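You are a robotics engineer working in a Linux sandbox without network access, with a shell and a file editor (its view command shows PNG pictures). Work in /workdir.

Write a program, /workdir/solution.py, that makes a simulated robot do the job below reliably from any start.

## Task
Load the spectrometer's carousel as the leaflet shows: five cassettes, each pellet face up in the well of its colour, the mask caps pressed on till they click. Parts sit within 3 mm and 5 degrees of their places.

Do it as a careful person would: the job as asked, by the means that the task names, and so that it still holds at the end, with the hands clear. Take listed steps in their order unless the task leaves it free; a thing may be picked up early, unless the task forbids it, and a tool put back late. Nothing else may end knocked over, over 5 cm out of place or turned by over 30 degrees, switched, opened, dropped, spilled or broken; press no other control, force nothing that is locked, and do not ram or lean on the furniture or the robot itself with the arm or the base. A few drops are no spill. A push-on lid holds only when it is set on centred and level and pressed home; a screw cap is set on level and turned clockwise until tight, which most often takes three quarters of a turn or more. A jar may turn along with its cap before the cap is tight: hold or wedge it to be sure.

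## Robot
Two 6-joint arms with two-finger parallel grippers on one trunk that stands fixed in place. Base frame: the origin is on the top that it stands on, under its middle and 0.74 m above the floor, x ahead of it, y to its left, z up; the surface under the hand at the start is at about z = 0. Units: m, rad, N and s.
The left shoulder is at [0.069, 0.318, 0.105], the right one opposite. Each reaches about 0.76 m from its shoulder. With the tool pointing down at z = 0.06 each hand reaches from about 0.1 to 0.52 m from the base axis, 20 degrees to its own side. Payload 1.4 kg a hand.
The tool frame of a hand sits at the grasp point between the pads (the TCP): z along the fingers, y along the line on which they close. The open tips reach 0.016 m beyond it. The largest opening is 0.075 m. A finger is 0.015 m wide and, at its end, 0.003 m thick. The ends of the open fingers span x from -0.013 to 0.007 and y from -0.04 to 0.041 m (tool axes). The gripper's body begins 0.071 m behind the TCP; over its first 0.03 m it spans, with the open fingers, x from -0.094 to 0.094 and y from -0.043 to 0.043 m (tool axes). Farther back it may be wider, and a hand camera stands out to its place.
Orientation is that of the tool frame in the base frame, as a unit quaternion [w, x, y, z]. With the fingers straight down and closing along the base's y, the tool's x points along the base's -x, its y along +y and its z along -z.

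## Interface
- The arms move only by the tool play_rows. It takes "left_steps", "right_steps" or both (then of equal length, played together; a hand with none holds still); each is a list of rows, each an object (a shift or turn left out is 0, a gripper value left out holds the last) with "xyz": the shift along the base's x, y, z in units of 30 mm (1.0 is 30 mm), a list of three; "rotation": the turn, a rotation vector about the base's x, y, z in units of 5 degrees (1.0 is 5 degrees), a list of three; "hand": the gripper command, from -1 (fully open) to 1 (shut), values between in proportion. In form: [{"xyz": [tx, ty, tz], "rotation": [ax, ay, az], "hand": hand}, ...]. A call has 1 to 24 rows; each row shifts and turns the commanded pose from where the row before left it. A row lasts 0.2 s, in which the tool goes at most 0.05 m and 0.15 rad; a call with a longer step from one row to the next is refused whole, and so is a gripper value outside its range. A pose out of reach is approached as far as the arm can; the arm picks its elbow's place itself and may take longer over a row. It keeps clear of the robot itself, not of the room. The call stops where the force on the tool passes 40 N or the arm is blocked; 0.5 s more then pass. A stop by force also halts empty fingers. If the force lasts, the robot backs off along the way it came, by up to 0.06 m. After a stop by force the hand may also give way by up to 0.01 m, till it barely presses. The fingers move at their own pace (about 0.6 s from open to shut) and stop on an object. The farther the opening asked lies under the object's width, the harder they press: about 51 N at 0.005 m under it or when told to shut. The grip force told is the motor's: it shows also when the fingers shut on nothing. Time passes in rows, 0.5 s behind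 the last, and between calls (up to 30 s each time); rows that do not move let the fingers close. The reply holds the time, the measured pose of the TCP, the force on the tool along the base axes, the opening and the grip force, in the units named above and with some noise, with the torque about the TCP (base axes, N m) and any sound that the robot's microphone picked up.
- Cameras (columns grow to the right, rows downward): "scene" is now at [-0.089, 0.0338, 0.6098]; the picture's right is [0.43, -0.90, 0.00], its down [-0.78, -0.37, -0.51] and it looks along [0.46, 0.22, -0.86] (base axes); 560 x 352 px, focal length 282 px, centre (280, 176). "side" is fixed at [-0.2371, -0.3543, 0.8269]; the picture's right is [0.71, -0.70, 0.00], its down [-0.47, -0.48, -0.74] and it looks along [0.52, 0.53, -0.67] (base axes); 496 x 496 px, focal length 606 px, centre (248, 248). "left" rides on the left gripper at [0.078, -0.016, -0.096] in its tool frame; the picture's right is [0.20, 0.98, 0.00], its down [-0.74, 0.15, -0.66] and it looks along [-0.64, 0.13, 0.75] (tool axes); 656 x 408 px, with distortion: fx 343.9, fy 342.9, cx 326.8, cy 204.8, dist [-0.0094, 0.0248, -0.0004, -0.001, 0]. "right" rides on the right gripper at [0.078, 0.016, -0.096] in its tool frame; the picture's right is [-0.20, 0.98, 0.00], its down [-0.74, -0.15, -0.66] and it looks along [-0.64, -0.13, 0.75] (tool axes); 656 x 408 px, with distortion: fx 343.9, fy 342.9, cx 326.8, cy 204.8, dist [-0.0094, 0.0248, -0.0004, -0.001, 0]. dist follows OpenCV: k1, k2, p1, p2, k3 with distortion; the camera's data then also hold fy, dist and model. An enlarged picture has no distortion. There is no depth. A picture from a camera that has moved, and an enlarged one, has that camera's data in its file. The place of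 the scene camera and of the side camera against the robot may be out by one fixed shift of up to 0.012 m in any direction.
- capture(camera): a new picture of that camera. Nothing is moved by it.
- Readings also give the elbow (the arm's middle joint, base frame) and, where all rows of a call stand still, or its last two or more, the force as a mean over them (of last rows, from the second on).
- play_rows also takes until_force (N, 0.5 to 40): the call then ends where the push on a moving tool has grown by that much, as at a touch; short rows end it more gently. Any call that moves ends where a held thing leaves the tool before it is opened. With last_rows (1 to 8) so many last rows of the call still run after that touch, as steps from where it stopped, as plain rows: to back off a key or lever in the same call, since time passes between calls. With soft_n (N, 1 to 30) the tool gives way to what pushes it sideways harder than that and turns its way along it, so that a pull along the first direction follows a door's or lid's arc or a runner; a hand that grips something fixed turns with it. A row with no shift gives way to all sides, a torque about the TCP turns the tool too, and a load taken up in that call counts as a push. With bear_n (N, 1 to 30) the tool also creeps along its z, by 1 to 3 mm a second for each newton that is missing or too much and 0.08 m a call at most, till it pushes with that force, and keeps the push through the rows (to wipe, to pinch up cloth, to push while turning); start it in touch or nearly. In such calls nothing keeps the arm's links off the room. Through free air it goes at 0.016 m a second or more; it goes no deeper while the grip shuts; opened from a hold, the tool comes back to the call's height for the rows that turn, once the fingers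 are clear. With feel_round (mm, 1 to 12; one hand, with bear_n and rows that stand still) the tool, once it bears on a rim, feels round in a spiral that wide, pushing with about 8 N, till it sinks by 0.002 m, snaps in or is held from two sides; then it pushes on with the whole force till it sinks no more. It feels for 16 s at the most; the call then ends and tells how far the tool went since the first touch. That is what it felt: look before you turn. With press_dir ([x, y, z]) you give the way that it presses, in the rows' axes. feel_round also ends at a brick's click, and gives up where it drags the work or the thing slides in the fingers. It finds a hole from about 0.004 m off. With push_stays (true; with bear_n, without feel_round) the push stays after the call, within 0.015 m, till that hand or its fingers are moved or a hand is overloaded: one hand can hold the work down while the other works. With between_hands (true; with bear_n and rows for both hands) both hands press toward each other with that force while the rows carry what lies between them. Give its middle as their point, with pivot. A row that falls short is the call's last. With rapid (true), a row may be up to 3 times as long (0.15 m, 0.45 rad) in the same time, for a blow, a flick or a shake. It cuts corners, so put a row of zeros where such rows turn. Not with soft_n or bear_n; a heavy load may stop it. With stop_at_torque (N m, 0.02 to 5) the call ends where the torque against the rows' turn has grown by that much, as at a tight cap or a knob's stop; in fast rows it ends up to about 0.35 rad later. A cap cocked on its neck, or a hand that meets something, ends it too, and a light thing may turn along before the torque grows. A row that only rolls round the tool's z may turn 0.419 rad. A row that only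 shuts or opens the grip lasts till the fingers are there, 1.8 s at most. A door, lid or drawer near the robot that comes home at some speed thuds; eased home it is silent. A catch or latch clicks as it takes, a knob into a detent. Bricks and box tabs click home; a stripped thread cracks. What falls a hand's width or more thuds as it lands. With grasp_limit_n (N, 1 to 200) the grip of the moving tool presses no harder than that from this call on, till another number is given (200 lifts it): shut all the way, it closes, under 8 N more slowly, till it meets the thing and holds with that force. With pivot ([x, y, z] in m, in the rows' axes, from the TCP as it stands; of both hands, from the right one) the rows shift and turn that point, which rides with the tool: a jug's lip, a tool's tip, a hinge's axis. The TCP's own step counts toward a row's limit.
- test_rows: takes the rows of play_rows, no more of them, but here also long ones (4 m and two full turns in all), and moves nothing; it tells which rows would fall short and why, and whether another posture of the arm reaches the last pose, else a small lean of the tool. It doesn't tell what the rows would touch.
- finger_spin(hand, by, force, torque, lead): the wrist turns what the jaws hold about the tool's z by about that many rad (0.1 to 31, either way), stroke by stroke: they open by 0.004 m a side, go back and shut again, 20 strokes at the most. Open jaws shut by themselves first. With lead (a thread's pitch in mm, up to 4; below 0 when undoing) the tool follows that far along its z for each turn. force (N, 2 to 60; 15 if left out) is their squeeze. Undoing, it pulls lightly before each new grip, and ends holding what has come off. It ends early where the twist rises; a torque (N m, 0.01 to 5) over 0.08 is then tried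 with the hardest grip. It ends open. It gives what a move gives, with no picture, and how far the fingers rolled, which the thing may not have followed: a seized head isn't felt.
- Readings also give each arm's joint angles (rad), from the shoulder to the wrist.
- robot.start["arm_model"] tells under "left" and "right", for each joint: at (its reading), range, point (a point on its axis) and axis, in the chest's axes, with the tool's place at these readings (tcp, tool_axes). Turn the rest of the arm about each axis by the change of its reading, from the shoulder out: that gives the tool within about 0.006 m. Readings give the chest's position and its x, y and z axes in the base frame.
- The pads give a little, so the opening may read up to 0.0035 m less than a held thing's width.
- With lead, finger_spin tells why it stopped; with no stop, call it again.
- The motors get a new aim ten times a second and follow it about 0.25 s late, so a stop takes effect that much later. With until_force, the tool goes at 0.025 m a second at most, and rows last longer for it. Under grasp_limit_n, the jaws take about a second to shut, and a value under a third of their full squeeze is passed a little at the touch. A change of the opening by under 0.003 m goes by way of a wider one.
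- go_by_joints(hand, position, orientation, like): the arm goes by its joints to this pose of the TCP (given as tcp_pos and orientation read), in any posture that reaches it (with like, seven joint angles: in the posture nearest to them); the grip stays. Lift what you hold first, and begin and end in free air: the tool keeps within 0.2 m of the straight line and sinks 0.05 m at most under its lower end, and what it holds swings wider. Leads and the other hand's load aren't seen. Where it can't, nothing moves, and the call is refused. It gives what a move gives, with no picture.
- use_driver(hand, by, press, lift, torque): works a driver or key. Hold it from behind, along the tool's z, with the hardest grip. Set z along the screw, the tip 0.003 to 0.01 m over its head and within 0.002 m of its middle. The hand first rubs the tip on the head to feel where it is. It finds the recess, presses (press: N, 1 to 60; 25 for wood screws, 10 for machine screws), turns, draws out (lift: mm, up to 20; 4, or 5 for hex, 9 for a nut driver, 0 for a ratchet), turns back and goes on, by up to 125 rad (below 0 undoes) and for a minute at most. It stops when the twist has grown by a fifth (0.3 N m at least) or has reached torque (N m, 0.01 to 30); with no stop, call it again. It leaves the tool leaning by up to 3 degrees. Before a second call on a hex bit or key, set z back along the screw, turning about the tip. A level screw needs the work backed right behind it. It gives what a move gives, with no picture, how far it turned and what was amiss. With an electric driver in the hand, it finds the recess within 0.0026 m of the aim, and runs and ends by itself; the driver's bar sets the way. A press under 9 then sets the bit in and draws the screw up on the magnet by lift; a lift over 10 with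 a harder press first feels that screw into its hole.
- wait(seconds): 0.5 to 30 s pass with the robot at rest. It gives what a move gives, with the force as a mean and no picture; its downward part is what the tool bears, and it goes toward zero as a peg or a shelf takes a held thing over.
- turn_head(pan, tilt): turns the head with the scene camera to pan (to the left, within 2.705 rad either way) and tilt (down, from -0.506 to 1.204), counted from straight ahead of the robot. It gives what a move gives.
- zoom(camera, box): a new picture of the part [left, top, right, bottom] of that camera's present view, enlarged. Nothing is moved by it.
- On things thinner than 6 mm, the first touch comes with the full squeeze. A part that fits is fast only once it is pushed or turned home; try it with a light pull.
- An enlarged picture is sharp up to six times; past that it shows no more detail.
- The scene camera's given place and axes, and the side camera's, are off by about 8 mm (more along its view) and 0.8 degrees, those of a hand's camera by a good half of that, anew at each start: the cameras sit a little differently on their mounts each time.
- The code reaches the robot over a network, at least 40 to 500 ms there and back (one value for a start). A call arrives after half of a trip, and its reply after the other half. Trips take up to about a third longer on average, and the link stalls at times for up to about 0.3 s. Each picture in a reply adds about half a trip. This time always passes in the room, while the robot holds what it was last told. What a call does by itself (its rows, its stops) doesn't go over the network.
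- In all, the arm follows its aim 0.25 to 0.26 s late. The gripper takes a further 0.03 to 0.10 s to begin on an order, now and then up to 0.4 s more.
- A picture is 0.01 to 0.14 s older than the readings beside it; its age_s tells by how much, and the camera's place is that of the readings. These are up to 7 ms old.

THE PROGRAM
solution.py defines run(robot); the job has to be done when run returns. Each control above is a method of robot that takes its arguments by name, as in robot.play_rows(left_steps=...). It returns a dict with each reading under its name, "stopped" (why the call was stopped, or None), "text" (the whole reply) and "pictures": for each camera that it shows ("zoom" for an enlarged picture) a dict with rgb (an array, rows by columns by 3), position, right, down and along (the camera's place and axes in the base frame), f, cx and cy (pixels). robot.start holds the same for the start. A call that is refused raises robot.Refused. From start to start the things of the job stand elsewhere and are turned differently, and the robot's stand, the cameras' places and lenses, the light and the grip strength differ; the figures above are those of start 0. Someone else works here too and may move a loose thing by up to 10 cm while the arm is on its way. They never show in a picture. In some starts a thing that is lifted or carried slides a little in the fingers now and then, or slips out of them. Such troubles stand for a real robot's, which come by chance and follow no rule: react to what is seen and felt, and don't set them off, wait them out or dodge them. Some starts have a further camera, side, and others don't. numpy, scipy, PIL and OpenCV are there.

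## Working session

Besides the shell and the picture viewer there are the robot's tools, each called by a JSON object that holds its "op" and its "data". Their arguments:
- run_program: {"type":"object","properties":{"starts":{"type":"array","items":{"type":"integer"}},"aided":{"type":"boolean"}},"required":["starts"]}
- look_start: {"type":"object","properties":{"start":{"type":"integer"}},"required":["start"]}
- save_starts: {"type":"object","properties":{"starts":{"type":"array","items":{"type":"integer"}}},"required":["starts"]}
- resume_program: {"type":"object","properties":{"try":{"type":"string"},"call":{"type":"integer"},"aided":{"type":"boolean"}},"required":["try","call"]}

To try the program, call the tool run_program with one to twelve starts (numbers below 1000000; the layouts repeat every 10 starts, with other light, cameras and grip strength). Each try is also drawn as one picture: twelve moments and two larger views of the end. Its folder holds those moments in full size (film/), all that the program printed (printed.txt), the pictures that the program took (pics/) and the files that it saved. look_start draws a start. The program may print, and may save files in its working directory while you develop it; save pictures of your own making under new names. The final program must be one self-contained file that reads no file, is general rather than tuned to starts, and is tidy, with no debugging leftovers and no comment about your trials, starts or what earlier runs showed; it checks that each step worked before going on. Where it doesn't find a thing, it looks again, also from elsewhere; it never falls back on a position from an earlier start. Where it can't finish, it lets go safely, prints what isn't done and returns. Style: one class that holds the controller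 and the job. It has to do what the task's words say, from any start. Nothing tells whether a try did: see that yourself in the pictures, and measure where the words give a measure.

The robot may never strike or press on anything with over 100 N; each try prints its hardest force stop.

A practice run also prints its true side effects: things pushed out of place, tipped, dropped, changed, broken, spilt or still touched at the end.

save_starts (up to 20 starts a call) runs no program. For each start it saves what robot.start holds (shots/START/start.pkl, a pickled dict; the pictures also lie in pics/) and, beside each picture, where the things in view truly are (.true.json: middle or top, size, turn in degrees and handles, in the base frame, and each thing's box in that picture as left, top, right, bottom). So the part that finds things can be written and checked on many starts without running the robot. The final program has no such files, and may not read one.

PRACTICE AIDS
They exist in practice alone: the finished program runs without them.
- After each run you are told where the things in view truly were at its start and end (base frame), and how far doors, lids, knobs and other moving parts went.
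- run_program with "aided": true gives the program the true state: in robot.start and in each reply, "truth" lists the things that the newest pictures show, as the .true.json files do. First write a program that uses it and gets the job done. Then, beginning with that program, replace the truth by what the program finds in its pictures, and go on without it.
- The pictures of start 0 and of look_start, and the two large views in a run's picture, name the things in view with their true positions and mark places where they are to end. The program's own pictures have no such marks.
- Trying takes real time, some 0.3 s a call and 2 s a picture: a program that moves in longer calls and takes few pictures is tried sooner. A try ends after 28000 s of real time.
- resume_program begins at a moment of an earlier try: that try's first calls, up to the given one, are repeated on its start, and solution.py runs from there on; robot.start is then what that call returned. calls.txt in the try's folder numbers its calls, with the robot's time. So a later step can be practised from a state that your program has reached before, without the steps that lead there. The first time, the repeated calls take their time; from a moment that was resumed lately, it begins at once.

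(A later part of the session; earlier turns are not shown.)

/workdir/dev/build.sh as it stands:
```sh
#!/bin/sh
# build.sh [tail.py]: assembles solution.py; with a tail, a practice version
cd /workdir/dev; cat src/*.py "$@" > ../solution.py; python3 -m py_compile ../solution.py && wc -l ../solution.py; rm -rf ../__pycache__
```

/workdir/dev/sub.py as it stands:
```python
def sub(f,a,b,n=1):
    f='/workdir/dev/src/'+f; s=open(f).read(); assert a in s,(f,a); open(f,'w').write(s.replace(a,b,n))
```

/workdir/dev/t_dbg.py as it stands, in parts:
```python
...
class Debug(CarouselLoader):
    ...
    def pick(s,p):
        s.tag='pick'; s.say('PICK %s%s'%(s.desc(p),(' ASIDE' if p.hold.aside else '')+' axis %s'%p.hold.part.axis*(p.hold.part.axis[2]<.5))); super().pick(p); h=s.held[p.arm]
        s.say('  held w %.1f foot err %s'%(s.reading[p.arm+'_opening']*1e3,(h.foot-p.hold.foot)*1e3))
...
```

```bash
cd /workdir/dev; cat src/g_skill.py src/h_job.py src/z_run.py
```

```text
    # ---------------------------------------------------------------- handling the parts

    def lookouts(self, stance, thing, floor):
        """Postures above a stance from which the hand's camera sees a thing, the best first."""
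        arm, cylinders = stance.arm, self.obstacles()
        above = self.ascent(arm, stance.joints, floor)[-1]
        place, axes = self.pose(arm, above)
        aside = unit(np.cross(UP, axes[:, 2] - axes[:, 0]))
        shifts = np.array([ahead * np.cross(aside, UP) + side * aside + up * UP for up in (0, 0.04)
                           for ahead in (0, -0.03, 0.03, -0.06, 0.06) for side in (0, -0.035, 0.035)])
        postures = self.solve(arm, place + shifts, np.tile(axes, (len(shifts), 1, 1)))
        opening = self.reading[arm + "_opening"] if self.held[arm] else stance.opening
        costs = self.risks(arm, postures, opening, cylinders) + 25 * norm(shifts)
        others = [self.cylinder(other) for other in self.things if other is not thing]
        for k in np.flatnonzero(np.isfinite(costs)):
            view = self.preview(arm, postures[k])
            self.cover_fingers(view, opening)
            points, _, _, shown = self.outline(view, thing.kind, self.foot(thing), thing.axis)
            shown &= ~self.shadowed(view, points, self.screens(view) + others)
            costs[k] += 20 * max(0, 0.7 - shown.mean()) ** 2 + 2 * (1 - shown.mean()) - 3 * unit(view.eye - self.top(thing))[2]
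            if self.gaps(arm, np.linspace(postures[k], above, 4), opening, cylinders)[0].min() < 0.003:
                costs[k] = np.inf
        found = []
        while len(found) < 3 and np.isfinite(costs.min()):
            found.append(postures[costs.argmin()])
            costs[norm(shifts - shifts[costs.argmin()]) < 0.045] = np.inf
        return found or [above]

    def hover(self, stance, thing, floor=CRUISE, discover=()):
        """Goes above a stance and looks for a thing, from up to three sides; returns the last view."""
        arm, expected = stance.arm, self.foot(thing)
        for lookout in self.lookouts(stance, thing, floor):
            self.travel(arm, lookout, None if self.held[arm] else stance.opening, [stance.joints])
            self.check_hold(arm)
            view = self.look(arm, discover, focus=expected)
            if thing in view.seen or thing not in self.things:
                break
        return view

    def lower(self, arm, goal, height):
        """Goes over a posture, then straight down to a height above it."""
        start = max(height, self.pose(arm)[0][2] - self.pose(arm, goal)[0][2])
        heights = height + (start - height) * np.linspace(1, 0, 4 + int((start - height) / 0.008)) ** 1.5
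        path = self.uncramped(arm, self.raised(arm, goal, heights[::-1]))[::-1]
        self.follow(arm, [*self.eased([self.joints(arm), path[0]]), *path[1:]])

    def sight(self, plan):
        """Hovers over the part of a plan and finds it afresh; returns how far its place was off."""
        part = plan.hold.part
        expected, axis = self.ground(part), part.axis
        view = self.hover(plan, part, max(CRUISE, self.cylinder(part)[4] + 0.019), ORDER)
        if part not in view.seen:
            self.lose(part)
            raise RuntimeError(f"a {part.kind} isn't where it was")
        fit = self.refit(view, part.fit, part.fit.screens) or part.fit
        if fit.axis @ part.axis < 0:
            self.set_down(part, self.top(part), 0.003, -part.axis)
        if part.axis @ axis < 0.99:
            raise RuntimeError(f"a {part.kind} lies otherwise than it seemed")
        return self.ground(part) - expected

    def pick(self, grasp):
        arm, hold, part = grasp.arm, grasp.hold, grasp.hold.part
        self.sight(grasp)
        form, ground, axes = KINDS[part.kind], self.ground(part), self.pose(arm, grasp.joints)[1]
        middle, point = self.foot(part) + form.height / 2 * part.axis, hold.foot + form.height / 2 * hold.axis
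        goal, cylinders = self.solve(arm, middle - axes @ point, axes), self.around(part)
        if self.risks(arm, goal[None], grasp.opening, cylinders)[0] > grasp.cost + 3:
            raise RuntimeError(f"a {part.kind} needs another grasp")
        height = self.headroom(arm, goal, self.cylinder(part)[4] + 0.004)
        self.lower(arm, goal, height)
        place, axes = self.pose(arm, self.raised(arm, goal, height)[0])
        self.settle(arm, point, place + axes @ point, 0.2 * (grasp.opening - 2 * form.radius))
        self.lower(arm, goal, 0)
        self.settle(arm, point, middle, (0.0016, 0.0016, 0.001))
        place, axes = self.pose(arm)
        if abs(place + axes @ point - middle)[2] > 0.003 + 0.001 * part.failures:
            raise RuntimeError(f"the hand doesn't come to rest at a {part.kind}")
        if abs(self.grip(arm, 0) + 0.0013 - 2 * form.radius) > 0.003:
            self.grip(arm, grasp.opening)
            self.set_down(part, self.foot(part), 0.01, part.axis)
            raise RuntimeError(f"the fingers missed a {part.kind}")
        place, axes = self.pose(arm)
        axis = unit(part.axis @ axes * (1, 0, 1))
        self.held[arm] = held_as(part, (middle - place) @ axes * (1, 0, 1) - form.height / 2 * axis, axis, hold.aside)
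        self.forget(part)
        away = sum((unit(ground - (x, y, ground[2])) for x, y, radius, low, top in cylinders
                    if np.hypot(*(ground[:2] - (x, y))) < radius + form.radius + 0.003
                    and low < 0.03 and top > ground[2] + 0.005), np.zeros(3))
        beside = self.solve(arm, place + 0.005 * unit(away) + 0.0005 * UP, axes)
        if away.any() and np.isfinite(beside).all():
            self.follow(arm, np.linspace(self.joints(arm), beside, 3)[1:])
        self.rise(arm, max(CRUISE, ground[2] + 0.04))
        self.check_hold(arm)

    def check_hold(self, arm):
        if self.held[arm] and self.reading[arm + "_opening"] < 0.008:
            raise RuntimeError(f"a {self.held[arm].part.kind} slipped out of the fingers")

    def drag(self, plan):
        arm, part = plan.arm, plan.hold.part
        shift = self.sight(plan)
        place, axes = self.pose(arm, plan.joints)
        path = self.solve(arm, place + shift + np.linspace(0, 1, 9)[:, None] * plan.stroke, np.tile(axes, (9, 1, 1)))
        if not np.isfinite(path).all():
            raise RuntimeError(f"a {part.kind} needs another stroke")
        self.lower(arm, path[0], 0.01)
        place, axes = self.pose(arm, self.raised(arm, path[0], 0.01)[0])
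        self.settle(arm, PAD, place + axes @ PAD, 0.002)
        self.set_down(part, self.foot(part) + 0.6 * plan.stroke, 0.012, part.axis)
        self.follow(arm, [*self.raised(arm, path[0], [0.006, 0.003]), *path], push=-KINDS[part.kind].drag * UP)
        self.rise(arm)

    def measure_hold(self, view):
        """Finds in a picture how the part lies in the fingers."""
        arm = view.camera
        hold, (place, axes) = self.held[arm], self.pose(arm)
        form, (foot, axis) = KINDS[hold.part.kind], self.held_pose(arm)
        fit = self.fit(view, hold.part.kind, foot, axis, lean=0.06)
        if not fit or fit.quality < 0.5:
            raise RuntimeError(f"the {hold.part.kind} in the fingers isn't recognised")
        miss = fit.top - foot - form.height * axis
        slid = norm(np.cross(miss, unit(fit.top - view.eye))) > 0.0022
        top = fit.top - fit.spread @ np.linalg.solve(np.eye(3) * (0.004 if slid else 0.0008) ** 2 + fit.spread, miss)
        axis = unit(fit.axis @ axes * (1, 0, 1))
        self.held[arm] = held_as(hold.part, (top - place) @ axes - form.height * axis, axis)

    def release(self, stance, foot, spread, floor=CRUISE, axis=UP):
        """Opens the fingers round a part that comes to rest at a place and lifts the hand off it."""
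        arm, part = stance.arm, stance.hold.part
        self.send(arm, [self.joints(arm)])
        self.grip(arm, stance.opening)
        self.held[arm] = None
        self.set_down(part, foot, spread, axis)
        self.rise(arm, floor)

    def set_aside(self, arm):
        stance = self.plan_aside(arm)
        if not stance:
            raise RuntimeError("there is no free place on the table")
        self.shunned.append((arm, stance.joints))
        self.travel(arm, self.ascent(arm, stance.joints)[-1], onward=[stance.joints])
        self.check_hold(arm)
        self.look(arm, ORDER, focus=stance.spot)
        if self.gaps(arm, stance.joints[None], stance.opening, self.obstacles())[0] < 0.0005:
            raise RuntimeError("a place on the table is no longer free")
        self.lower(arm, stance.joints, 0.002)
        self.follow(arm, [stance.joints], push=-0.5 * UP)
        self.check_hold(arm)
        part = stance.hold.part
        ground = np.r_[self.cylinder(part, self.held_pose(arm))[:2], 0]
        self.release(stance, self.foot_over(part.kind, ground, stance.axis), 0.004 + 0.015 * stance.fall, axis=stance.axis)
        self.shunned.pop()
        self.look(arm)

    def insert(self, arm, well):
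        part = self.held[arm].part
        form, stance = KINDS[part.kind], self.placing(self.held[arm], well)
        below = (well.stack or [well])[-1]
        floor = max(self.top(below)[2] + 0.024, CRUISE)
        view = self.hover(stance, below, floor)
        self.measure_hold(view)
        if below not in view.seen and part.failures < 2:
            raise RuntimeError(f"the {below.kind} of the {well.colour} well isn't seen")
        hold = self.held[arm]
        stance = self.placing(hold, well)
        if not stance:
            raise RuntimeError(f"the {part.kind} lies awkwardly in the fingers")
        seat = np.r_[self.foot(below if part.kind != "cap" else well.stack[0])[:2], form.seat]
        aim = seat + (0, 0.0015, -0.0015)[part.failures % 3] * unit((view.eye - seat) * (1, 1, 0)) * part.jammed
        axes = self.pose(arm, stance.joints)[1]
        goal = self.solve(arm, aim - axes @ hold.foot, axes)
        for entry in form.entries:
            self.enter(arm, goal, aim, entry - form.seat)
        self.seat(arm, goal, aim)
        part.well = well
        well.stack.append(part)
        floor = max(floor, form.seat + form.height + 0.012)
        self.release(stance, seat, 0.004, floor)
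        self.check_seat(stance, well, floor)

    def enter(self, arm, goal, seat, height):
        """Aims the held part at a guide whose mouth is at a height above its seat, and starts it in."""
        point, reach = self.held[arm].foot, self.polar(arm, seat)[1] - 0.02
        mouth = self.raised(arm, goal, height - 0.001)[0]
        self.lower(arm, mouth - 0.005 / reach * SHOULDER, 0)
        ahead = self.settle(arm, point, seat + (height - 0.001) * UP, 0.0005, ahead=0.005 / reach)
        ahead += min(0.004, height - 0.001) / reach
        self.follow(arm, self.joints(arm) + np.linspace(0.25, 1, 4)[:, None] * ahead * SHOULDER)

    def seat(self, arm, goal, seat):
        """Lowers the held part onto its seat; a cap is pressed until it clicks."""
        kind, self.snapped = self.held[arm].part.kind, False
        height = self.held_pose(arm)[0][2] - seat[2]
        if height > 0.003:
            self.follow(arm, self.raised(arm, goal, np.linspace(height, 0, 2 + int(height / 0.004))[1:]))
        for force in (4, 10, 16, 24) if kind == "cap" else (1,):
            self.follow(arm, [self.joints(arm)], push=-force * UP)
            if self.snapped and force > 4:
                break
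        self.check_hold(arm)
        slack = max(0.0035, 0.4 * (KINDS[kind].entries[-1] - seat[2]))
        if self.held_pose(arm)[0][2] > seat[2] + slack and not self.snapped:
            self.held[arm].part.jammed = True
            raise RuntimeError(f"the {kind} didn't go in")

    def check_seat(self, stance, well, floor):
        """Looks whether the part that was put in last sits centred and level; if not, it is loose again."""
        part = well.stack[-1]
        seat = self.foot(well.stack[1] if part.kind == "pellet" else well)
        view = self.look(stance.arm)
        if part not in view.seen:
            view = self.hover(stance, part, floor)
        if part in view.seen:
            fit = self.fit(view, part.kind, part.fit.foot, part.fit.axis, view.screens, lean=0.2) or part.fit
            if norm((self.foot(part) - seat)[:2]) < 0.0028 and norm(fit.axis[:2]) < (0.06 if part.kind == "pellet" else 0.15):
                return
        part.well = None
        well.stack.pop()
        raise RuntimeError(f"the {part.kind} in the {well.colour} well doesn't sit right")

    # ---------------------------------------------------------------- the job

    def missing(self):
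        """The kinds of which fewer than five are known."""
        known = [thing.kind for thing in self.things] + [hold.part.kind for hold in self.held.values() if hold]
        return [kind for kind in ("cap", "support", "body", "pellet", "well") if known.count(kind) < 5]

    def park(self, swing):
        for arm in SIDE:
            self.travel(arm, FOLDED + SWING * SIDE[arm] * swing, alone=True)

    def survey(self):
        """Folds both arms aside, another way each time, and looks over the whole table with the scene camera."""
        self.surveys += 1
        self.park((1.7, 1.1, 0.1)[self.surveys % 3])
        size = np.array(self.robot.start["pictures"]["scene"]["rgb"].shape[1::-1])
        half = size / 2 * min(1, self.robot.start["pictures"]["scene"]["f"] / 620)
        middle = np.r_[size / 2 - half, size / 2 + half]
        low = np.r_[size[0] / 2 - 1.3 * half[0], size[1] - 2.6 * half[1], size[0] / 2 + 1.3 * half[0], size[1]]
        tiles = [(pan, 1.17, middle) for pan in (0.55, -0.55)] + [(pan, 0.76, middle) for pan in (-1.2, -0.6, 0, 0.6, 1.2)]
        tiles += [(1.6, 1.17, middle), (1.4, 1.2, low), (-1.4, 1.2, low), (-1.6, 1.17, middle)]
        for pan, tilt, box in tiles:
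            self.reading = self.robot.turn_head(pan=pan, tilt=tilt)
            self.look("scene", ("cap", "support", "body", "pellet", "well"),
                      [int(edge) for edge in np.clip(box, 0, np.tile(size, 2))])
        if self.loose("well"):
            self.reading = self.robot.turn_head(pan=float(np.arctan2(*self.carousel()[1::-1])), tilt=0.95)

    def viewpoints(self, arm, bearings, reaches, headings):
        """The postures above the table, at all these combinations, that are clear of everything."""
        bearing, reach, heading = (grid.ravel() for grid in np.meshgrid(bearings, reaches, headings, indexing="ij"))
        places = self.base(arm) + reach[:, None] * turn(2, bearing)[..., 0] + 0.135 * UP
        joints = self.solve(arm, places, attitude(bearing + heading, np.interp(reach, (0.3, 0.5), (0.05, 0.3))))
        joints = joints[np.isfinite(joints).all(-1)]
        if len(joints):
            known, unknown, _ = self.gaps(arm, joints, WIDEST, self.obstacles())
            joints = joints[(known > 0.015) & (unknown > 0.015)]
        return joints

    def calibrate(self, arm):
        """Shows a hand's camera the known things from several postures, which tells the arm's errors."""
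        if arm in self.calibrated:
            return
        bearing, reach = self.polar(arm, self.carousel())
        reaches, views = min(reach, 0.44) * np.array([1, 0.85, 0.7, 0.55]), []
        postures = [FOLDED + SWING * bearing]
        for swing, heading in ((0, 0), (-0.25, 0.9), (0.25, -0.9)):
            postures += list(self.viewpoints(arm, bearing + swing, reaches, heading)[:1])
        for posture in postures:
            self.travel(arm, posture, WIDEST)
            views.append(self.look(arm, self.missing()))
        self.find_fingertips(views)
        self.calibrated.append(arm)

    def explore(self):
        """Looks with a hand's camera at the part of the table where most is still in doubt."""
        self.searches += 1
        if self.searches % 6 == 0:
            self.tumbled.update(kind for kind in ORDER if kind in self.missing() and self.searches > 6)
            return self.survey()
        table = np.zeros(self.bare.shape, np.uint8)
        cv2.fillConvexPoly(table, cv2.convexHull(cv2.findNonZero(np.uint8(self.bare))), 1)
        doubt = self.doubt * table * (self.in_reach(GROUND) & ~self.taken())
        cells = np.argsort(-doubt, axis=None)[:1500]
        points, doubt, plans = GROUND.reshape(-1, 3)[cells] + 0.01 * UP, doubt.ravel()[cells], []
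        for arm in SIDE:
            screens = [cylinder for cylinder in self.obstacles() if cylinder[4] > 0.015]
            for joints in self.viewpoints(arm, np.arange(-2.4, 2.5, 0.3), (0.17, 0.3, 0.45), (0, -0.9, 0.9, -1.6, 1.6)):
                view = self.preview(arm, joints)
                pixels, depth = self.project(view, points)
                shown = (depth > 0.05) & (norm(points - view.eye) < 0.45) & self.open_at(view, pixels, 30)
                shown &= (pixels[:, 1] < 0.45 * view.size[1]) | (abs(pixels[:, 0] / view.size[0] - 0.5) > 0.35)
                gain = doubt[shown][~self.shadowed(view, points[shown], screens)].sum()
                gain *= (1 if arm in self.calibrated else 0.3) / (4 + norm(joints - self.joints(arm)))
                shunned = any(other == arm and norm(joints - posture) < 0.1 for other, posture in self.shunned)
                plans.append(Record(arm=arm, joints=joints, cost=-gain * (not shunned)))
        plan = cheapest(plans)
        self.shunned.append((plan.arm, plan.joints))
        self.calibrate(plan.arm)
        self.travel(plan.arm, plan.joints, WIDEST)
        self.look(plan.arm, self.missing())

    def next_wells(self):
        """The kind of part that is due, and the wells that lack it, the far ones first."""
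        wells = sorted(self.loose("well"), key=lambda well: -self.polar(self.main_arm(), self.foot(well))[1])
        stage = min(len(well.stack) for well in wells)
        return (ORDER[stage], [well for well in wells if len(well.stack) == stage]) if stage < len(ORDER) else (None, [])

    def fetch(self, kind, wells):
        """Takes up a part that is due, or makes one easier to take."""
        main = self.main_arm()
        parts = sorted(self.loose(kind), key=lambda part: part.failures + self.polar(main, self.foot(part))[1])
        parts = [part for part in parts if self.ground(part)[2] > 0.005] or parts
        pairs = [(part, well) for well in wells for part in parts if part.colour in ("plain", well.colour)]
        if not pairs:
            return self.explore()
        for self.least_elbow in (STEADY_ELBOW, LOWER[2]):
            plan = any_plan(self.plan(part, well) for part, well in pairs[:5])
            if plan := plan or any_plan(self.plan_clearing(part) for part, _ in pairs[:5]):
                break
        else:
            for part in [part for other in ORDER for part in self.loose(other) if part.score < 2 or other == kind]:
                self.lose(part)
            raise RuntimeError(f"no hand can get at a {kind}")
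        if plan.arm not in self.calibrated:
            return self.calibrate(plan.arm)
        try:
            (self.pick if plan.stroke is None else self.drag)(plan)
        except RuntimeError:
            self.shunned.append((plan.arm, plan.joints))
            plan.hold.part.failures += 1
            raise

    def deliver(self, arm, kind, wells):
        """Puts the held part in its well, or on the table where it has to be gripped anew."""
        hold = self.held[arm]
        wells = [well for well in wells if hold.part.kind == kind and hold.part.colour in ("plain", well.colour)]
        well = not hold.aside and next((well for well in wells if self.placing(hold, well)), None)
        if not well:
            return self.set_aside(arm)
        try:
            self.insert(arm, well)
        except RuntimeError:
            hold.part.failures += 1
            if self.held[arm]:
                self.held[arm].aside = hold.part.failures % 3 == 0
            raise

    def recover(self):
        """Lifts both hands clear after a mishap and notes what has left the fingers."""
        for arm in SIDE:
            if self.held[arm] and self.reading[arm + "_opening"] < 0.008:
                self.suspect(self.pose(arm)[0])
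                self.tumbled.add(self.held[arm].part.kind)
                self.held[arm] = None
            over = len(self.loose("well")) == 5 and norm((self.pose(arm)[0] - self.carousel())[:2]) < DISC_RADIUS
            self.rise(arm, 0.09 if over else CRUISE)

    def drop_stray_wells(self):
        """Drops from the map what was taken for a well but doesn't lie on a circle with the others."""
        wells = self.loose("well")
        feet = np.array([self.foot(well) for well in wells]).reshape(-1, 3)
        chords = 2 * PITCH_RADIUS * np.sin(np.radians([36, 72]))
        partners = (abs(norm(feet[:, None] - feet)[..., None] - chords) < 0.015).any(-1).sum(-1)
        for well, count in zip(wells, partners):
            if count < partners.max() - 1 and not well.stack:
                self.lose(well)

    def advance(self):
        """Does the next thing that the job needs."""
        arm = next((arm for arm in SIDE if self.held[arm]), None)
        self.drop_stray_wells()
        if not self.loose("well"):
            self.survey()
        elif self.main_arm() not in self.calibrated:
            self.calibrate(self.main_arm())
        elif "well" in self.missing() or (self.missing() and self.searches < self.search_until and not arm):
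            self.explore()
        elif arm:
            self.deliver(arm, *self.next_wells())
        else:
            self.fetch(*self.next_wells())

    def loaded(self):
        return sum(len(well.stack) for well in self.loose("well"))

    def attempt(self, action, *arguments):
        """Runs an action; after a mishap it lifts the hands clear. Tells whether it went through."""
        try:
            action(*arguments)
            return True
        except (RuntimeError, self.robot.Refused) as error:
            print(f"Mishap: {error}")
            if action != self.recover:
                self.attempt(self.recover)
            return False

    def begin(self):
        self.view_of("scene", self.robot.start["pictures"]["scene"])
        for arm in SIDE:
            self.take_up(arm)
        for arm in SIDE:
            self.follow(arm, self.eased([self.joints(arm), FOLDED + SWING * self.joints(arm)[0]]))

    def finish(self):
        """Sets down what is still held, takes the hands away and tells what is left undone."""
        for arm in SIDE:
            for _ in range(3):
                if self.held[arm]:
                    self.attempt(self.set_aside, arm)
        self.attempt(self.park, 1.1)
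        stacks = {well.colour: well.stack for well in self.loose("well")}
        for colour in TONES:
            lacking = ORDER[len(stacks.get(colour, ())):]
            if lacking:
                print(f"Not done: the {colour} well lacks its {', '.join(lacking)}.")

    def load(self):
        self.attempt(self.begin)
        best = idle = 0
        while best < len(TONES) * len(ORDER) and idle < PATIENCE:
            self.attempt(self.advance)
            best, idle = (self.loaded(), 0) if self.loaded() > best else (best, idle + 1)
        self.finish()


def run(robot):
    CarouselLoader(robot).load()
```

```bash
cd /workdir/dev; python3 - <<'E'
from sub import sub
sub('../t_dbg.py',"' axis %s'%p.hold.part.axis*(p.hold.part.axis[2]<.5)","(' axis %s'%p.hold.part.axis if p.hold.part.axis[2]<.5 else '')")
E
./build.sh t_dbg.py; cat src/c_vision.py
```

```text
1794 ../solution.py

    # ---------------------------------------------------------------- pictures

    def view_of(self, camera, picture):
        """A picture without distortion, with what is needed to work out where it was taken."""
        focal = np.array([picture["f"], picture.get("fy") or picture["f"]])
        centre = np.array([picture["cx"], picture["cy"]]) - 0.5
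        rgb = np.ascontiguousarray(picture["rgb"][..., :3], np.uint8)
        if np.any(picture.get("dist")):
            lens = np.array([[focal[0], 0, centre[0]], [0, focal[1], centre[1]], [0, 0, 1]])
            maps = cv2.initUndistortRectifyMap(lens, np.array(picture["dist"], float), None, lens,
                                               rgb.shape[1::-1], cv2.CV_32FC1)
            rgb = cv2.remap(rgb, *maps, cv2.INTER_CUBIC, borderMode=cv2.BORDER_REPLICATE)
        view = Record(camera=camera, rgb=rgb, focal=focal, centre=centre, levels={}, focus=None,
                      size=np.array(rgb.shape[1::-1]), covered=np.zeros(rgb.shape[:2], np.uint8),
                      given=(np.array(picture["position"]), self.axes_of(picture)))
        if camera in SIDE:
            view.joints = self.joints(camera)
        self.place_view(view)
        if camera in SIDE:
            self.cover_fingers(view, self.reading[camera + "_opening"])
        self.find_table(view)
        return view

    def preview(self, arm, joints):
        """The view that a hand's camera would have at a posture, without a picture."""
        picture = self.robot.start["pictures"][arm]
        view = Record(camera=arm, joints=joints, focal=np.full(2, picture["f"]), size=np.array(picture["rgb"].shape[1::-1]),
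                      centre=np.array([picture["cx"], picture["cy"]]), covered=np.zeros(picture["rgb"].shape[:2], np.uint8))
        self.place_view(view)
        return view

    @staticmethod
    def axes_of(picture):
        return Rotation.from_matrix(np.array([picture[k] for k in ("right", "down", "along")]).T).as_matrix()

    def cover_fingers(self, view, opening):
        """Marks the pixels that the hand itself takes up."""
        place, axes = self.pose(view.camera, view.joints)
        palm = np.array([(x, y, z) for x in (-0.08, 0.008) for y in (-0.05, 0.05) for z in (-0.07, -0.075)])
        for points in (*finger_points(opening), palm):
            pixels = self.project(view, place + points @ axes.T)[0]
            cv2.fillConvexPoly(view.covered, cv2.convexHull(np.int32(pixels)), 1)
        slack = np.sqrt(self.spread[BLOCK[view.camera], BLOCK[view.camera]][MOUNT_SHIFT, MOUNT_SHIFT].trace())
        view.covered = cv2.dilate(view.covered, np.ones((2 * int(2 + 1500 * slack) + 1,) * 2, np.uint8))

    def find_table(self, view):
        """Works out each pixel's tone against the table's: redness, yellowness and brightness."""
        tone = np.log(cv2.GaussianBlur(view.rgb, (0, 0), 1) + np.float32(8)) @ np.float32([[1, 0, 0], [-1, 1, 1], [0, -1, 0]])
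        samples = self.sample(view, tone, GROUND[self.bare][::5])
        if len(samples) > 40 or view.camera not in self.table_tone:
            self.table_tone[view.camera] = np.median(samples if len(samples) else tone.reshape(-1, 3), 0)
        view.tone = tone - self.table_tone[view.camera]
        view.table = (abs(view.tone - (0, 0.01, -0.15)) < (0.04, 0.06, 0.5)).all(-1) & (view.covered == 0)
        view.table &= view.rgb[..., 2] < 250

    def sample(self, view, image, points):
        """An image's values at those points that the picture shows."""
        pixels, depth = self.project(view, points)
        at = np.int32(pixels[(depth > 0.03) & self.open_at(view, pixels)] + 0.5)
        return image[at[:, 1], at[:, 0]]

    @staticmethod
    def project(view, points):
        """Pixels and depths of points."""
        local = (points - view.eye) @ view.axes
        depth = local[..., 2]
        return view.centre + view.focal * local[..., :2] / np.maximum(depth, 0.01)[..., None], depth

    @staticmethod
    def open_at(view, pixels, margin=2):
        """Whether pixels lie in the picture and off the hand."""
        inside = ((pixels > margin) & (pixels < view.size - 1 - margin)).all(-1)
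        at = np.int32(np.clip(pixels, 0, view.size - 1))
        return inside & (view.covered[at[..., 1], at[..., 0]] == 0)

    @staticmethod
    def level(view, step):
        """The picture shrunk by a factor, with its edges as complex numbers of the doubled angle."""
        if step not in view.levels:
            lab = cv2.cvtColor(view.rgb.astype(np.float32) / 255, cv2.COLOR_RGB2Lab)
            lab = np.ascontiguousarray(cv2.GaussianBlur(lab, (0, 0), 0.7 * step)[::step, ::step])
            across, down = (cv2.Scharr(lab, -1, *order) / 32 for order in ((1, 0), (0, 1)))
            doubled = ((across + 1j * down) ** 2).sum(2)
            power = abs(doubled)
            faint = max(0.5, 2.5 * np.sqrt(np.median(power)))
            thin = cv2.Canny(np.int16(across * 100), np.int16(down * 100), 50 * faint, 50 * faint,
                             L2gradient=True) > 0
            field = thin * doubled / (power + faint ** 2)
            real, imag = (3 * cv2.GaussianBlur(np.float32(part), (0, 0), 1.1) for part in (field.real, field.imag))
            field = (real + 1j * imag) / np.maximum(1, np.hypot(real, imag))
            view.levels[step] = Record(lab=lab, field=field, faint=faint)
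        return view.levels[step]

    def outline(self, view, kind, foot, axis):
        """Points on a thing's edges, their pixels, their normals there, and which face the camera."""
        form = KINDS[kind]
        if ((view.eye - foot) * axis).sum(-1).mean() < form.height / 2 and kind in UNDERSIDES:
            form, foot, axis = UNDERSIDES[kind], foot + form.height * axis, -axis
        foot, axis = foot[..., None, :], axis[..., None, :]
        above = ((view.eye - foot) * axis).sum(-1)
        toward = view.eye - foot - above[..., None] * axis
        reach, ahead = norm(toward), unit(toward)
        aside = np.cross(axis, ahead)
        angle = form.angle + form.flank * np.arccos(np.minimum(1, form.radius / (reach + 1e-9)))
        cos, sin = np.cos(angle)[..., None], np.sin(angle)[..., None]
        before = reach * cos[..., 0] - form.r
        cut = form.chamfer * (before > above - form.z)
        points = foot + (form.r - cut)[..., None] * (cos * ahead + sin * aside) + (form.z - cut)[..., None] * axis
        tangents = np.where(form.flank[:, None] != 0, axis, cos * aside - sin * ahead)
        pixels, depth = self.project(view, points)
        along = self.project(view, points + 1e-4 * tangents)[0] - pixels
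        normals = np.exp(1j * np.arctan2(along[..., 0], -along[..., 1]))
        facing = np.where(form.side != 0, form.side * before > 0, (above > form.z) | form.rim & (before > 0))
        facing = np.where(form.flank != 0, reach > 1.3 * form.radius, facing)
        return points, pixels, normals, facing & (depth > 0.03) & self.open_at(view, pixels)

    @staticmethod
    def shadowed(view, points, screens):
        """Which points are hidden from the camera by upright cylinders (x, y, radius, foot, top)."""
        if not len(screens):
            return np.zeros(len(points), bool)
        x, y, radius, foot, top = np.asarray(screens).T[:, :, None]
        ray = view.eye - points
        rise = np.maximum(ray[:, 2], 1e-6)
        first = np.maximum(0, (foot - points[:, 2]) / rise)
        last = np.minimum(1, (top - points[:, 2]) / rise)
        dx, dy = points[:, 0] - x, points[:, 1] - y
        nearest = np.clip(-(dx * ray[:, 0] + dy * ray[:, 1]) / (norm(ray[:, :2]) ** 2 + 1e-12), first, last)
        return ((first < last) & (np.hypot(dx + nearest * ray[:, 0], dy + nearest * ray[:, 1]) < radius)).any(0)

    def agreement(self, view, kind, feet, axes, step, use=True):
        """How well the picture's edges follow the outline at each of many poses, from -1 to 1."""
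        field = self.level(view, step).field
        _, pixels, normals, shown = self.outline(view, kind, feet, axes)
        shown = shown & use
        at = np.int32(np.clip(pixels / step + 0.5, 0, np.array(field.shape[::-1]) - 1))
        match = (field[at[..., 1], at[..., 0]] * normals.conj() ** 2).real
        return (match * shown).sum(-1) / np.maximum(shown.sum(-1), 0.6 * np.mean(use) * shown.shape[-1])

    def step_for(self, view, kind, foot):
        """The shrinking factor at which a thing's radius takes some 10 to 20 pixels."""
        size = view.focal[0] * KINDS[kind].radius / np.maximum(self.project(view, foot)[1], 0.03)
        return 2 ** np.int32(np.clip(np.log2(size / 10), 0, 3))

    def fit(self, view, kind, foot, axis=UP, screens=(), lean=0.03):
        """Moves a thing's outline onto the picture's edges, from coarse to fine.

        Returns its pose, the share of the visible outline that lies on an edge, how many points more
        do so than not, the share that is visible and the covariance of the middle of its top.
        """
        form = KINDS[kind]
        top = foot + form.height * axis
        ray, far, lean = unit(top - view.eye), norm(top - view.eye), lean if abs(axis[2]) > 0.5 else 0.25
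        prior = np.diag([0, 0, 0] + [lean ** -2] * 3) + np.pad(np.eye(3) / (0.03 * far) ** 2, (0, 3))
        offsets, change = np.arange(-3.5, 3.6, 0.5), np.zeros(6)
        steps = [step for step in (8, 4, 2, 1) if step <= self.step_for(view, kind, foot)]
        for step in sorted(2 * steps + [1], reverse=True):
            level = self.level(view, step)
            now_top, now_axis = top + change[:3], spin(change[3:]) @ axis
            points, pixels, normals, shown = self.outline(view, kind, now_top - form.height * now_axis, now_axis)
            shown &= ~self.shadowed(view, points, screens)
            if shown.sum() < 12:
                return None
            points, pixels, normals = points[shown], pixels[shown], normals[shown]
            line = (pixels[:, 0] + 1j * pixels[:, 1])[:, None] / step + normals[:, None] * offsets
            profile, left, right = (
                cv2.remap(level.lab, np.float32(at.real), np.float32(at.imag), cv2.INTER_LINEAR,
                          borderMode=cv2.BORDER_REPLICATE)
                for at in (line, line + 1j * normals[:, None], line - 1j * normals[:, None]))
            slope = norm(profile[:, 2:] - profile[:, :-2])
            skew = norm(left - right)[:, 1:-1] / 2
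            peak = (slope[:, 1:-1] >= slope[:, 2:]) & (slope[:, 1:-1] > slope[:, :-2])
            peak &= (slope > np.maximum(0.7 * level.faint, 2 * skew))[:, 1:-1]
            best = (peak * slope[:, 1:-1] ** 0.5 * np.exp(-offsets[2:-2] ** 2 / 3)).argmax(1)
            before, at, after = (slope[np.arange(len(best)), best + k] for k in range(3))
            miss = offsets[2:-2][best] + 0.25 * (before - after) / np.minimum(before - 2 * at + after, -1e-6)
            miss = np.where(peak.any(1), miss, 9.0)
            normal = np.stack([normals.real, normals.imag], 1)
            depth = (points - view.eye) @ view.axes[:, 2]
            pull = np.c_[normal * view.focal, -(normal * (pixels - view.centre)).sum(1)] @ view.axes.T
            pull = pull / depth[:, None] / step
            rows, move = np.c_[pull, np.cross(points - now_top, pull)], np.zeros(6)
            for scale in (1.5, 0.8, 0.5):
                trust = peak.any(1) * at / (at + level.faint) / (1 + ((miss - rows @ move) / scale) ** 2)
                information = rows.T @ (trust[:, None] * rows) + prior
                move = np.linalg.solve(information, rows.T @ (trust * miss) - prior @ change)
            change += move
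        top, axis = top + change[:3], spin(change[3:]) @ axis
        slack = 0.5 + 0.00025 * view.focal[0] / far
        pixel = far / view.focal[0]
        spread = (np.linalg.inv(information)[:3, :3] + np.eye(3) * (0.00015 ** 2 + (0.5 * pixel) ** 2)
                  + np.outer(ray, ray) * (far * (0.003 + 0.25 * pixel / form.radius)) ** 2)
        hits = abs(miss - rows @ move) < slack
        return Record(kind=kind, top=top, axis=axis, foot=top - form.height * axis, spread=spread,
                      quality=hits.mean(), evidence=hits.sum() - (~hits).sum(), shown=shown.mean())

    def refit(self, view, fit, screens=()):
        """Fits a thing again as it would rest; a kind that may have tumbled is also tried end for end."""
        poses = [(fit.foot, resting(fit.axis)), (fit.top, -resting(fit.axis))][:1 + (fit.kind in self.tumbled)]
        fits = (self.fit(view, fit.kind, foot, axis, screens) for foot, axis in poses)
        return max(filter(None, fits), key=lambda fit: fit.evidence + 4 * fit.axis[2], default=None)

    def search(self, view, kind, height, axes, near=None, within=np.inf, screens=(), most=10):
        """Fits for the likeliest places of a thing that rests at a height with its axis in one of some ways.

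        It is sought all over the picture, or else with its foot near a point.
        """
        form, found, tall = KINDS[kind], [], 2 * half_height(KINDS[kind], axes[0][2])
        use, steps = True, (1, 2, 4, 8)
        if near is not None:
            steps = (self.step_for(view, kind, near),)
            use = ~self.shadowed(view, self.outline(view, kind, near, axes[0])[0], screens)
        for step in steps:
            pixels = np.dstack(np.meshgrid(*(np.arange(0, size, 1.5 * step) for size in view.size)))
            rays = np.dstack([(pixels - view.centre) / view.focal, np.ones(pixels.shape[:2])]) @ view.axes.T
            depth = (view.eye[2] - height - tall) / np.maximum(-rays[..., 2], 1e-6)
            ground = view.eye + rays * depth[..., None] - tall * UP
            tried = (depth > 0.04) & (depth < view.focal[0] * form.radius / 6)
            if near is None:
                tried &= (self.step_for(view, kind, ground) == step) & self.in_reach(ground)
                tried &= (unit(rays)[..., 2] < -0.3) & (view.focus is None or norm(ground - view.focus) < 0.15)
                tried &= self.stands_out(view, kind, step)[np.int32(pixels[..., 1]), np.int32(pixels[..., 0])]
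            else:
                tried &= norm(self.foot_over(kind, ground, axes[0]) - near) < within + 2 * step * depth / view.focal[0]
            scores = np.zeros((len(axes), *depth.shape), np.float32)
            for score, axis in zip(scores, axes if tried.any() else ()):
                batches = np.array_split(self.foot_over(kind, ground[tried], axis), 1 + tried.sum() // 500)
                score[tried] = np.concatenate([self.agreement(view, kind, batch, axis, step, use) for batch in batches])
            score = scores.max(0)
            peaks = (score > 0.22) & (score == cv2.dilate(score, np.ones((5, 5), np.uint8)))
            found += zip(score[peaks], ground[peaks], np.array(axes)[scores.argmax(0)[peaks]])
        found.sort(key=lambda entry: -entry[0])
        fits = (self.fit(view, kind, self.foot_over(kind, at, axis), axis, screens) for _, at, axis in found[:most])
        return [fit for fit in fits if fit]

    @staticmethod
    def in_reach(points):
        return np.minimum(*(norm(points[..., :2] - foot[:2]) for foot in FOOT.values())) < 0.86

    def stands_out(self, view, kind, step):
        """Pixels that could be the middle of such a thing: not table, but with table or edges near."""
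        def share(mask, size):
            return cv2.blur(np.float32(mask), (size * step + 1,) * 2)

        likely = (share(view.table, 12) < 0.6) & (view.covered == 0)
        if kind == "well":
            return likely & (share(self.tinted(view.tone, "body"), 10) > 0.6) & (share(view.table, 200) > 0.03)
        if kind != "pellet":
            likely &= share(self.tinted(view.tone, kind), 24) > 0.25
        return likely & (share(view.table, 64) > 0.12)

    @staticmethod
    def tinted(tones, kind):
        red, yellow = tones[..., 0], tones[..., 1]
        if kind == "support":
            return (yellow < -0.45) & (red < -0.25)
        if kind == "cap":
            return (yellow > 0.1) & (red > -0.15) & (red < 0.35) & (red < yellow)
        return (abs(red + 0.08) < 0.17) & (abs(yellow + 0.19) < 0.2)

    @staticmethod
    def circle(centre, radius, axis=UP):
        first = unit(np.cross(axis, (0.6, 0.8, 0.01)))
        angles = np.radians(np.arange(0, 360, 10))[:, None]
        return centre + radius * (np.cos(angles) * first + np.sin(angles) * np.cross(axis, first))

    def colour_of(self, view, fit, screens=(), expected=None):
        """The colour of a fitted thing, or None where it doesn't look like its kind.

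        A thing that is expected is judged more leniently. A pellet that hides its face is taken for a missing one.
        """
        radii = (KINDS[fit.kind].face, 0.0125)[:1 + (fit.kind == "pellet")]
        points = np.vstack([self.circle(fit.top, radius, fit.axis) for radius in radii])
        face = self.sample(view, view.tone, points[~self.shadowed(view, points, screens)])
        if len(face) < 6:
            return None
        if fit.kind not in ("well", "pellet"):
            return "plain" if self.tinted(face, fit.kind).mean() > 0.4 else None
        if fit.axis[2] < 0.5:
            known = [thing.colour for thing in self.things if thing.kind == "pellet"]
            return expected or next((colour for colour in TONES if colour not in known), None)
        strict = expected is None
        scale = (0.33, 0.27, 0.5) if strict else (0.45, 0.38, 0.9)
        misses = {name: norm((face - tone) / scale) for name, tone in TONES.items()}
        name = min(TONES, key=lambda name: np.median(misses[name]))
        if name == "white" and np.percentile(face[:, 2], 70) < (0.0 if strict else -0.3):
            return None
        if strict and fit.kind == "pellet" and np.median(abs(face[:, 2] - np.median(face[:, 2]))) > 0.09:
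            return None
        return name if np.mean(misses[name] < 1) > (0.7 if fit.kind == "pellet" else 0.35) else None

    def table_around(self, view, fit):
        """The share of table among what shows round a thing's foot."""
        x, y, radius, low, top = self.cylinder(fit, (fit.foot, fit.axis))
        ring = self.circle(np.array([x, y, low]), radius + 0.007)
        ring = ring[~self.shadowed(view, ring, [(x, y, radius + 0.002, low, top)])]
        return self.sample(view, view.table, ring).sum() / max(len(ring), 1)
```

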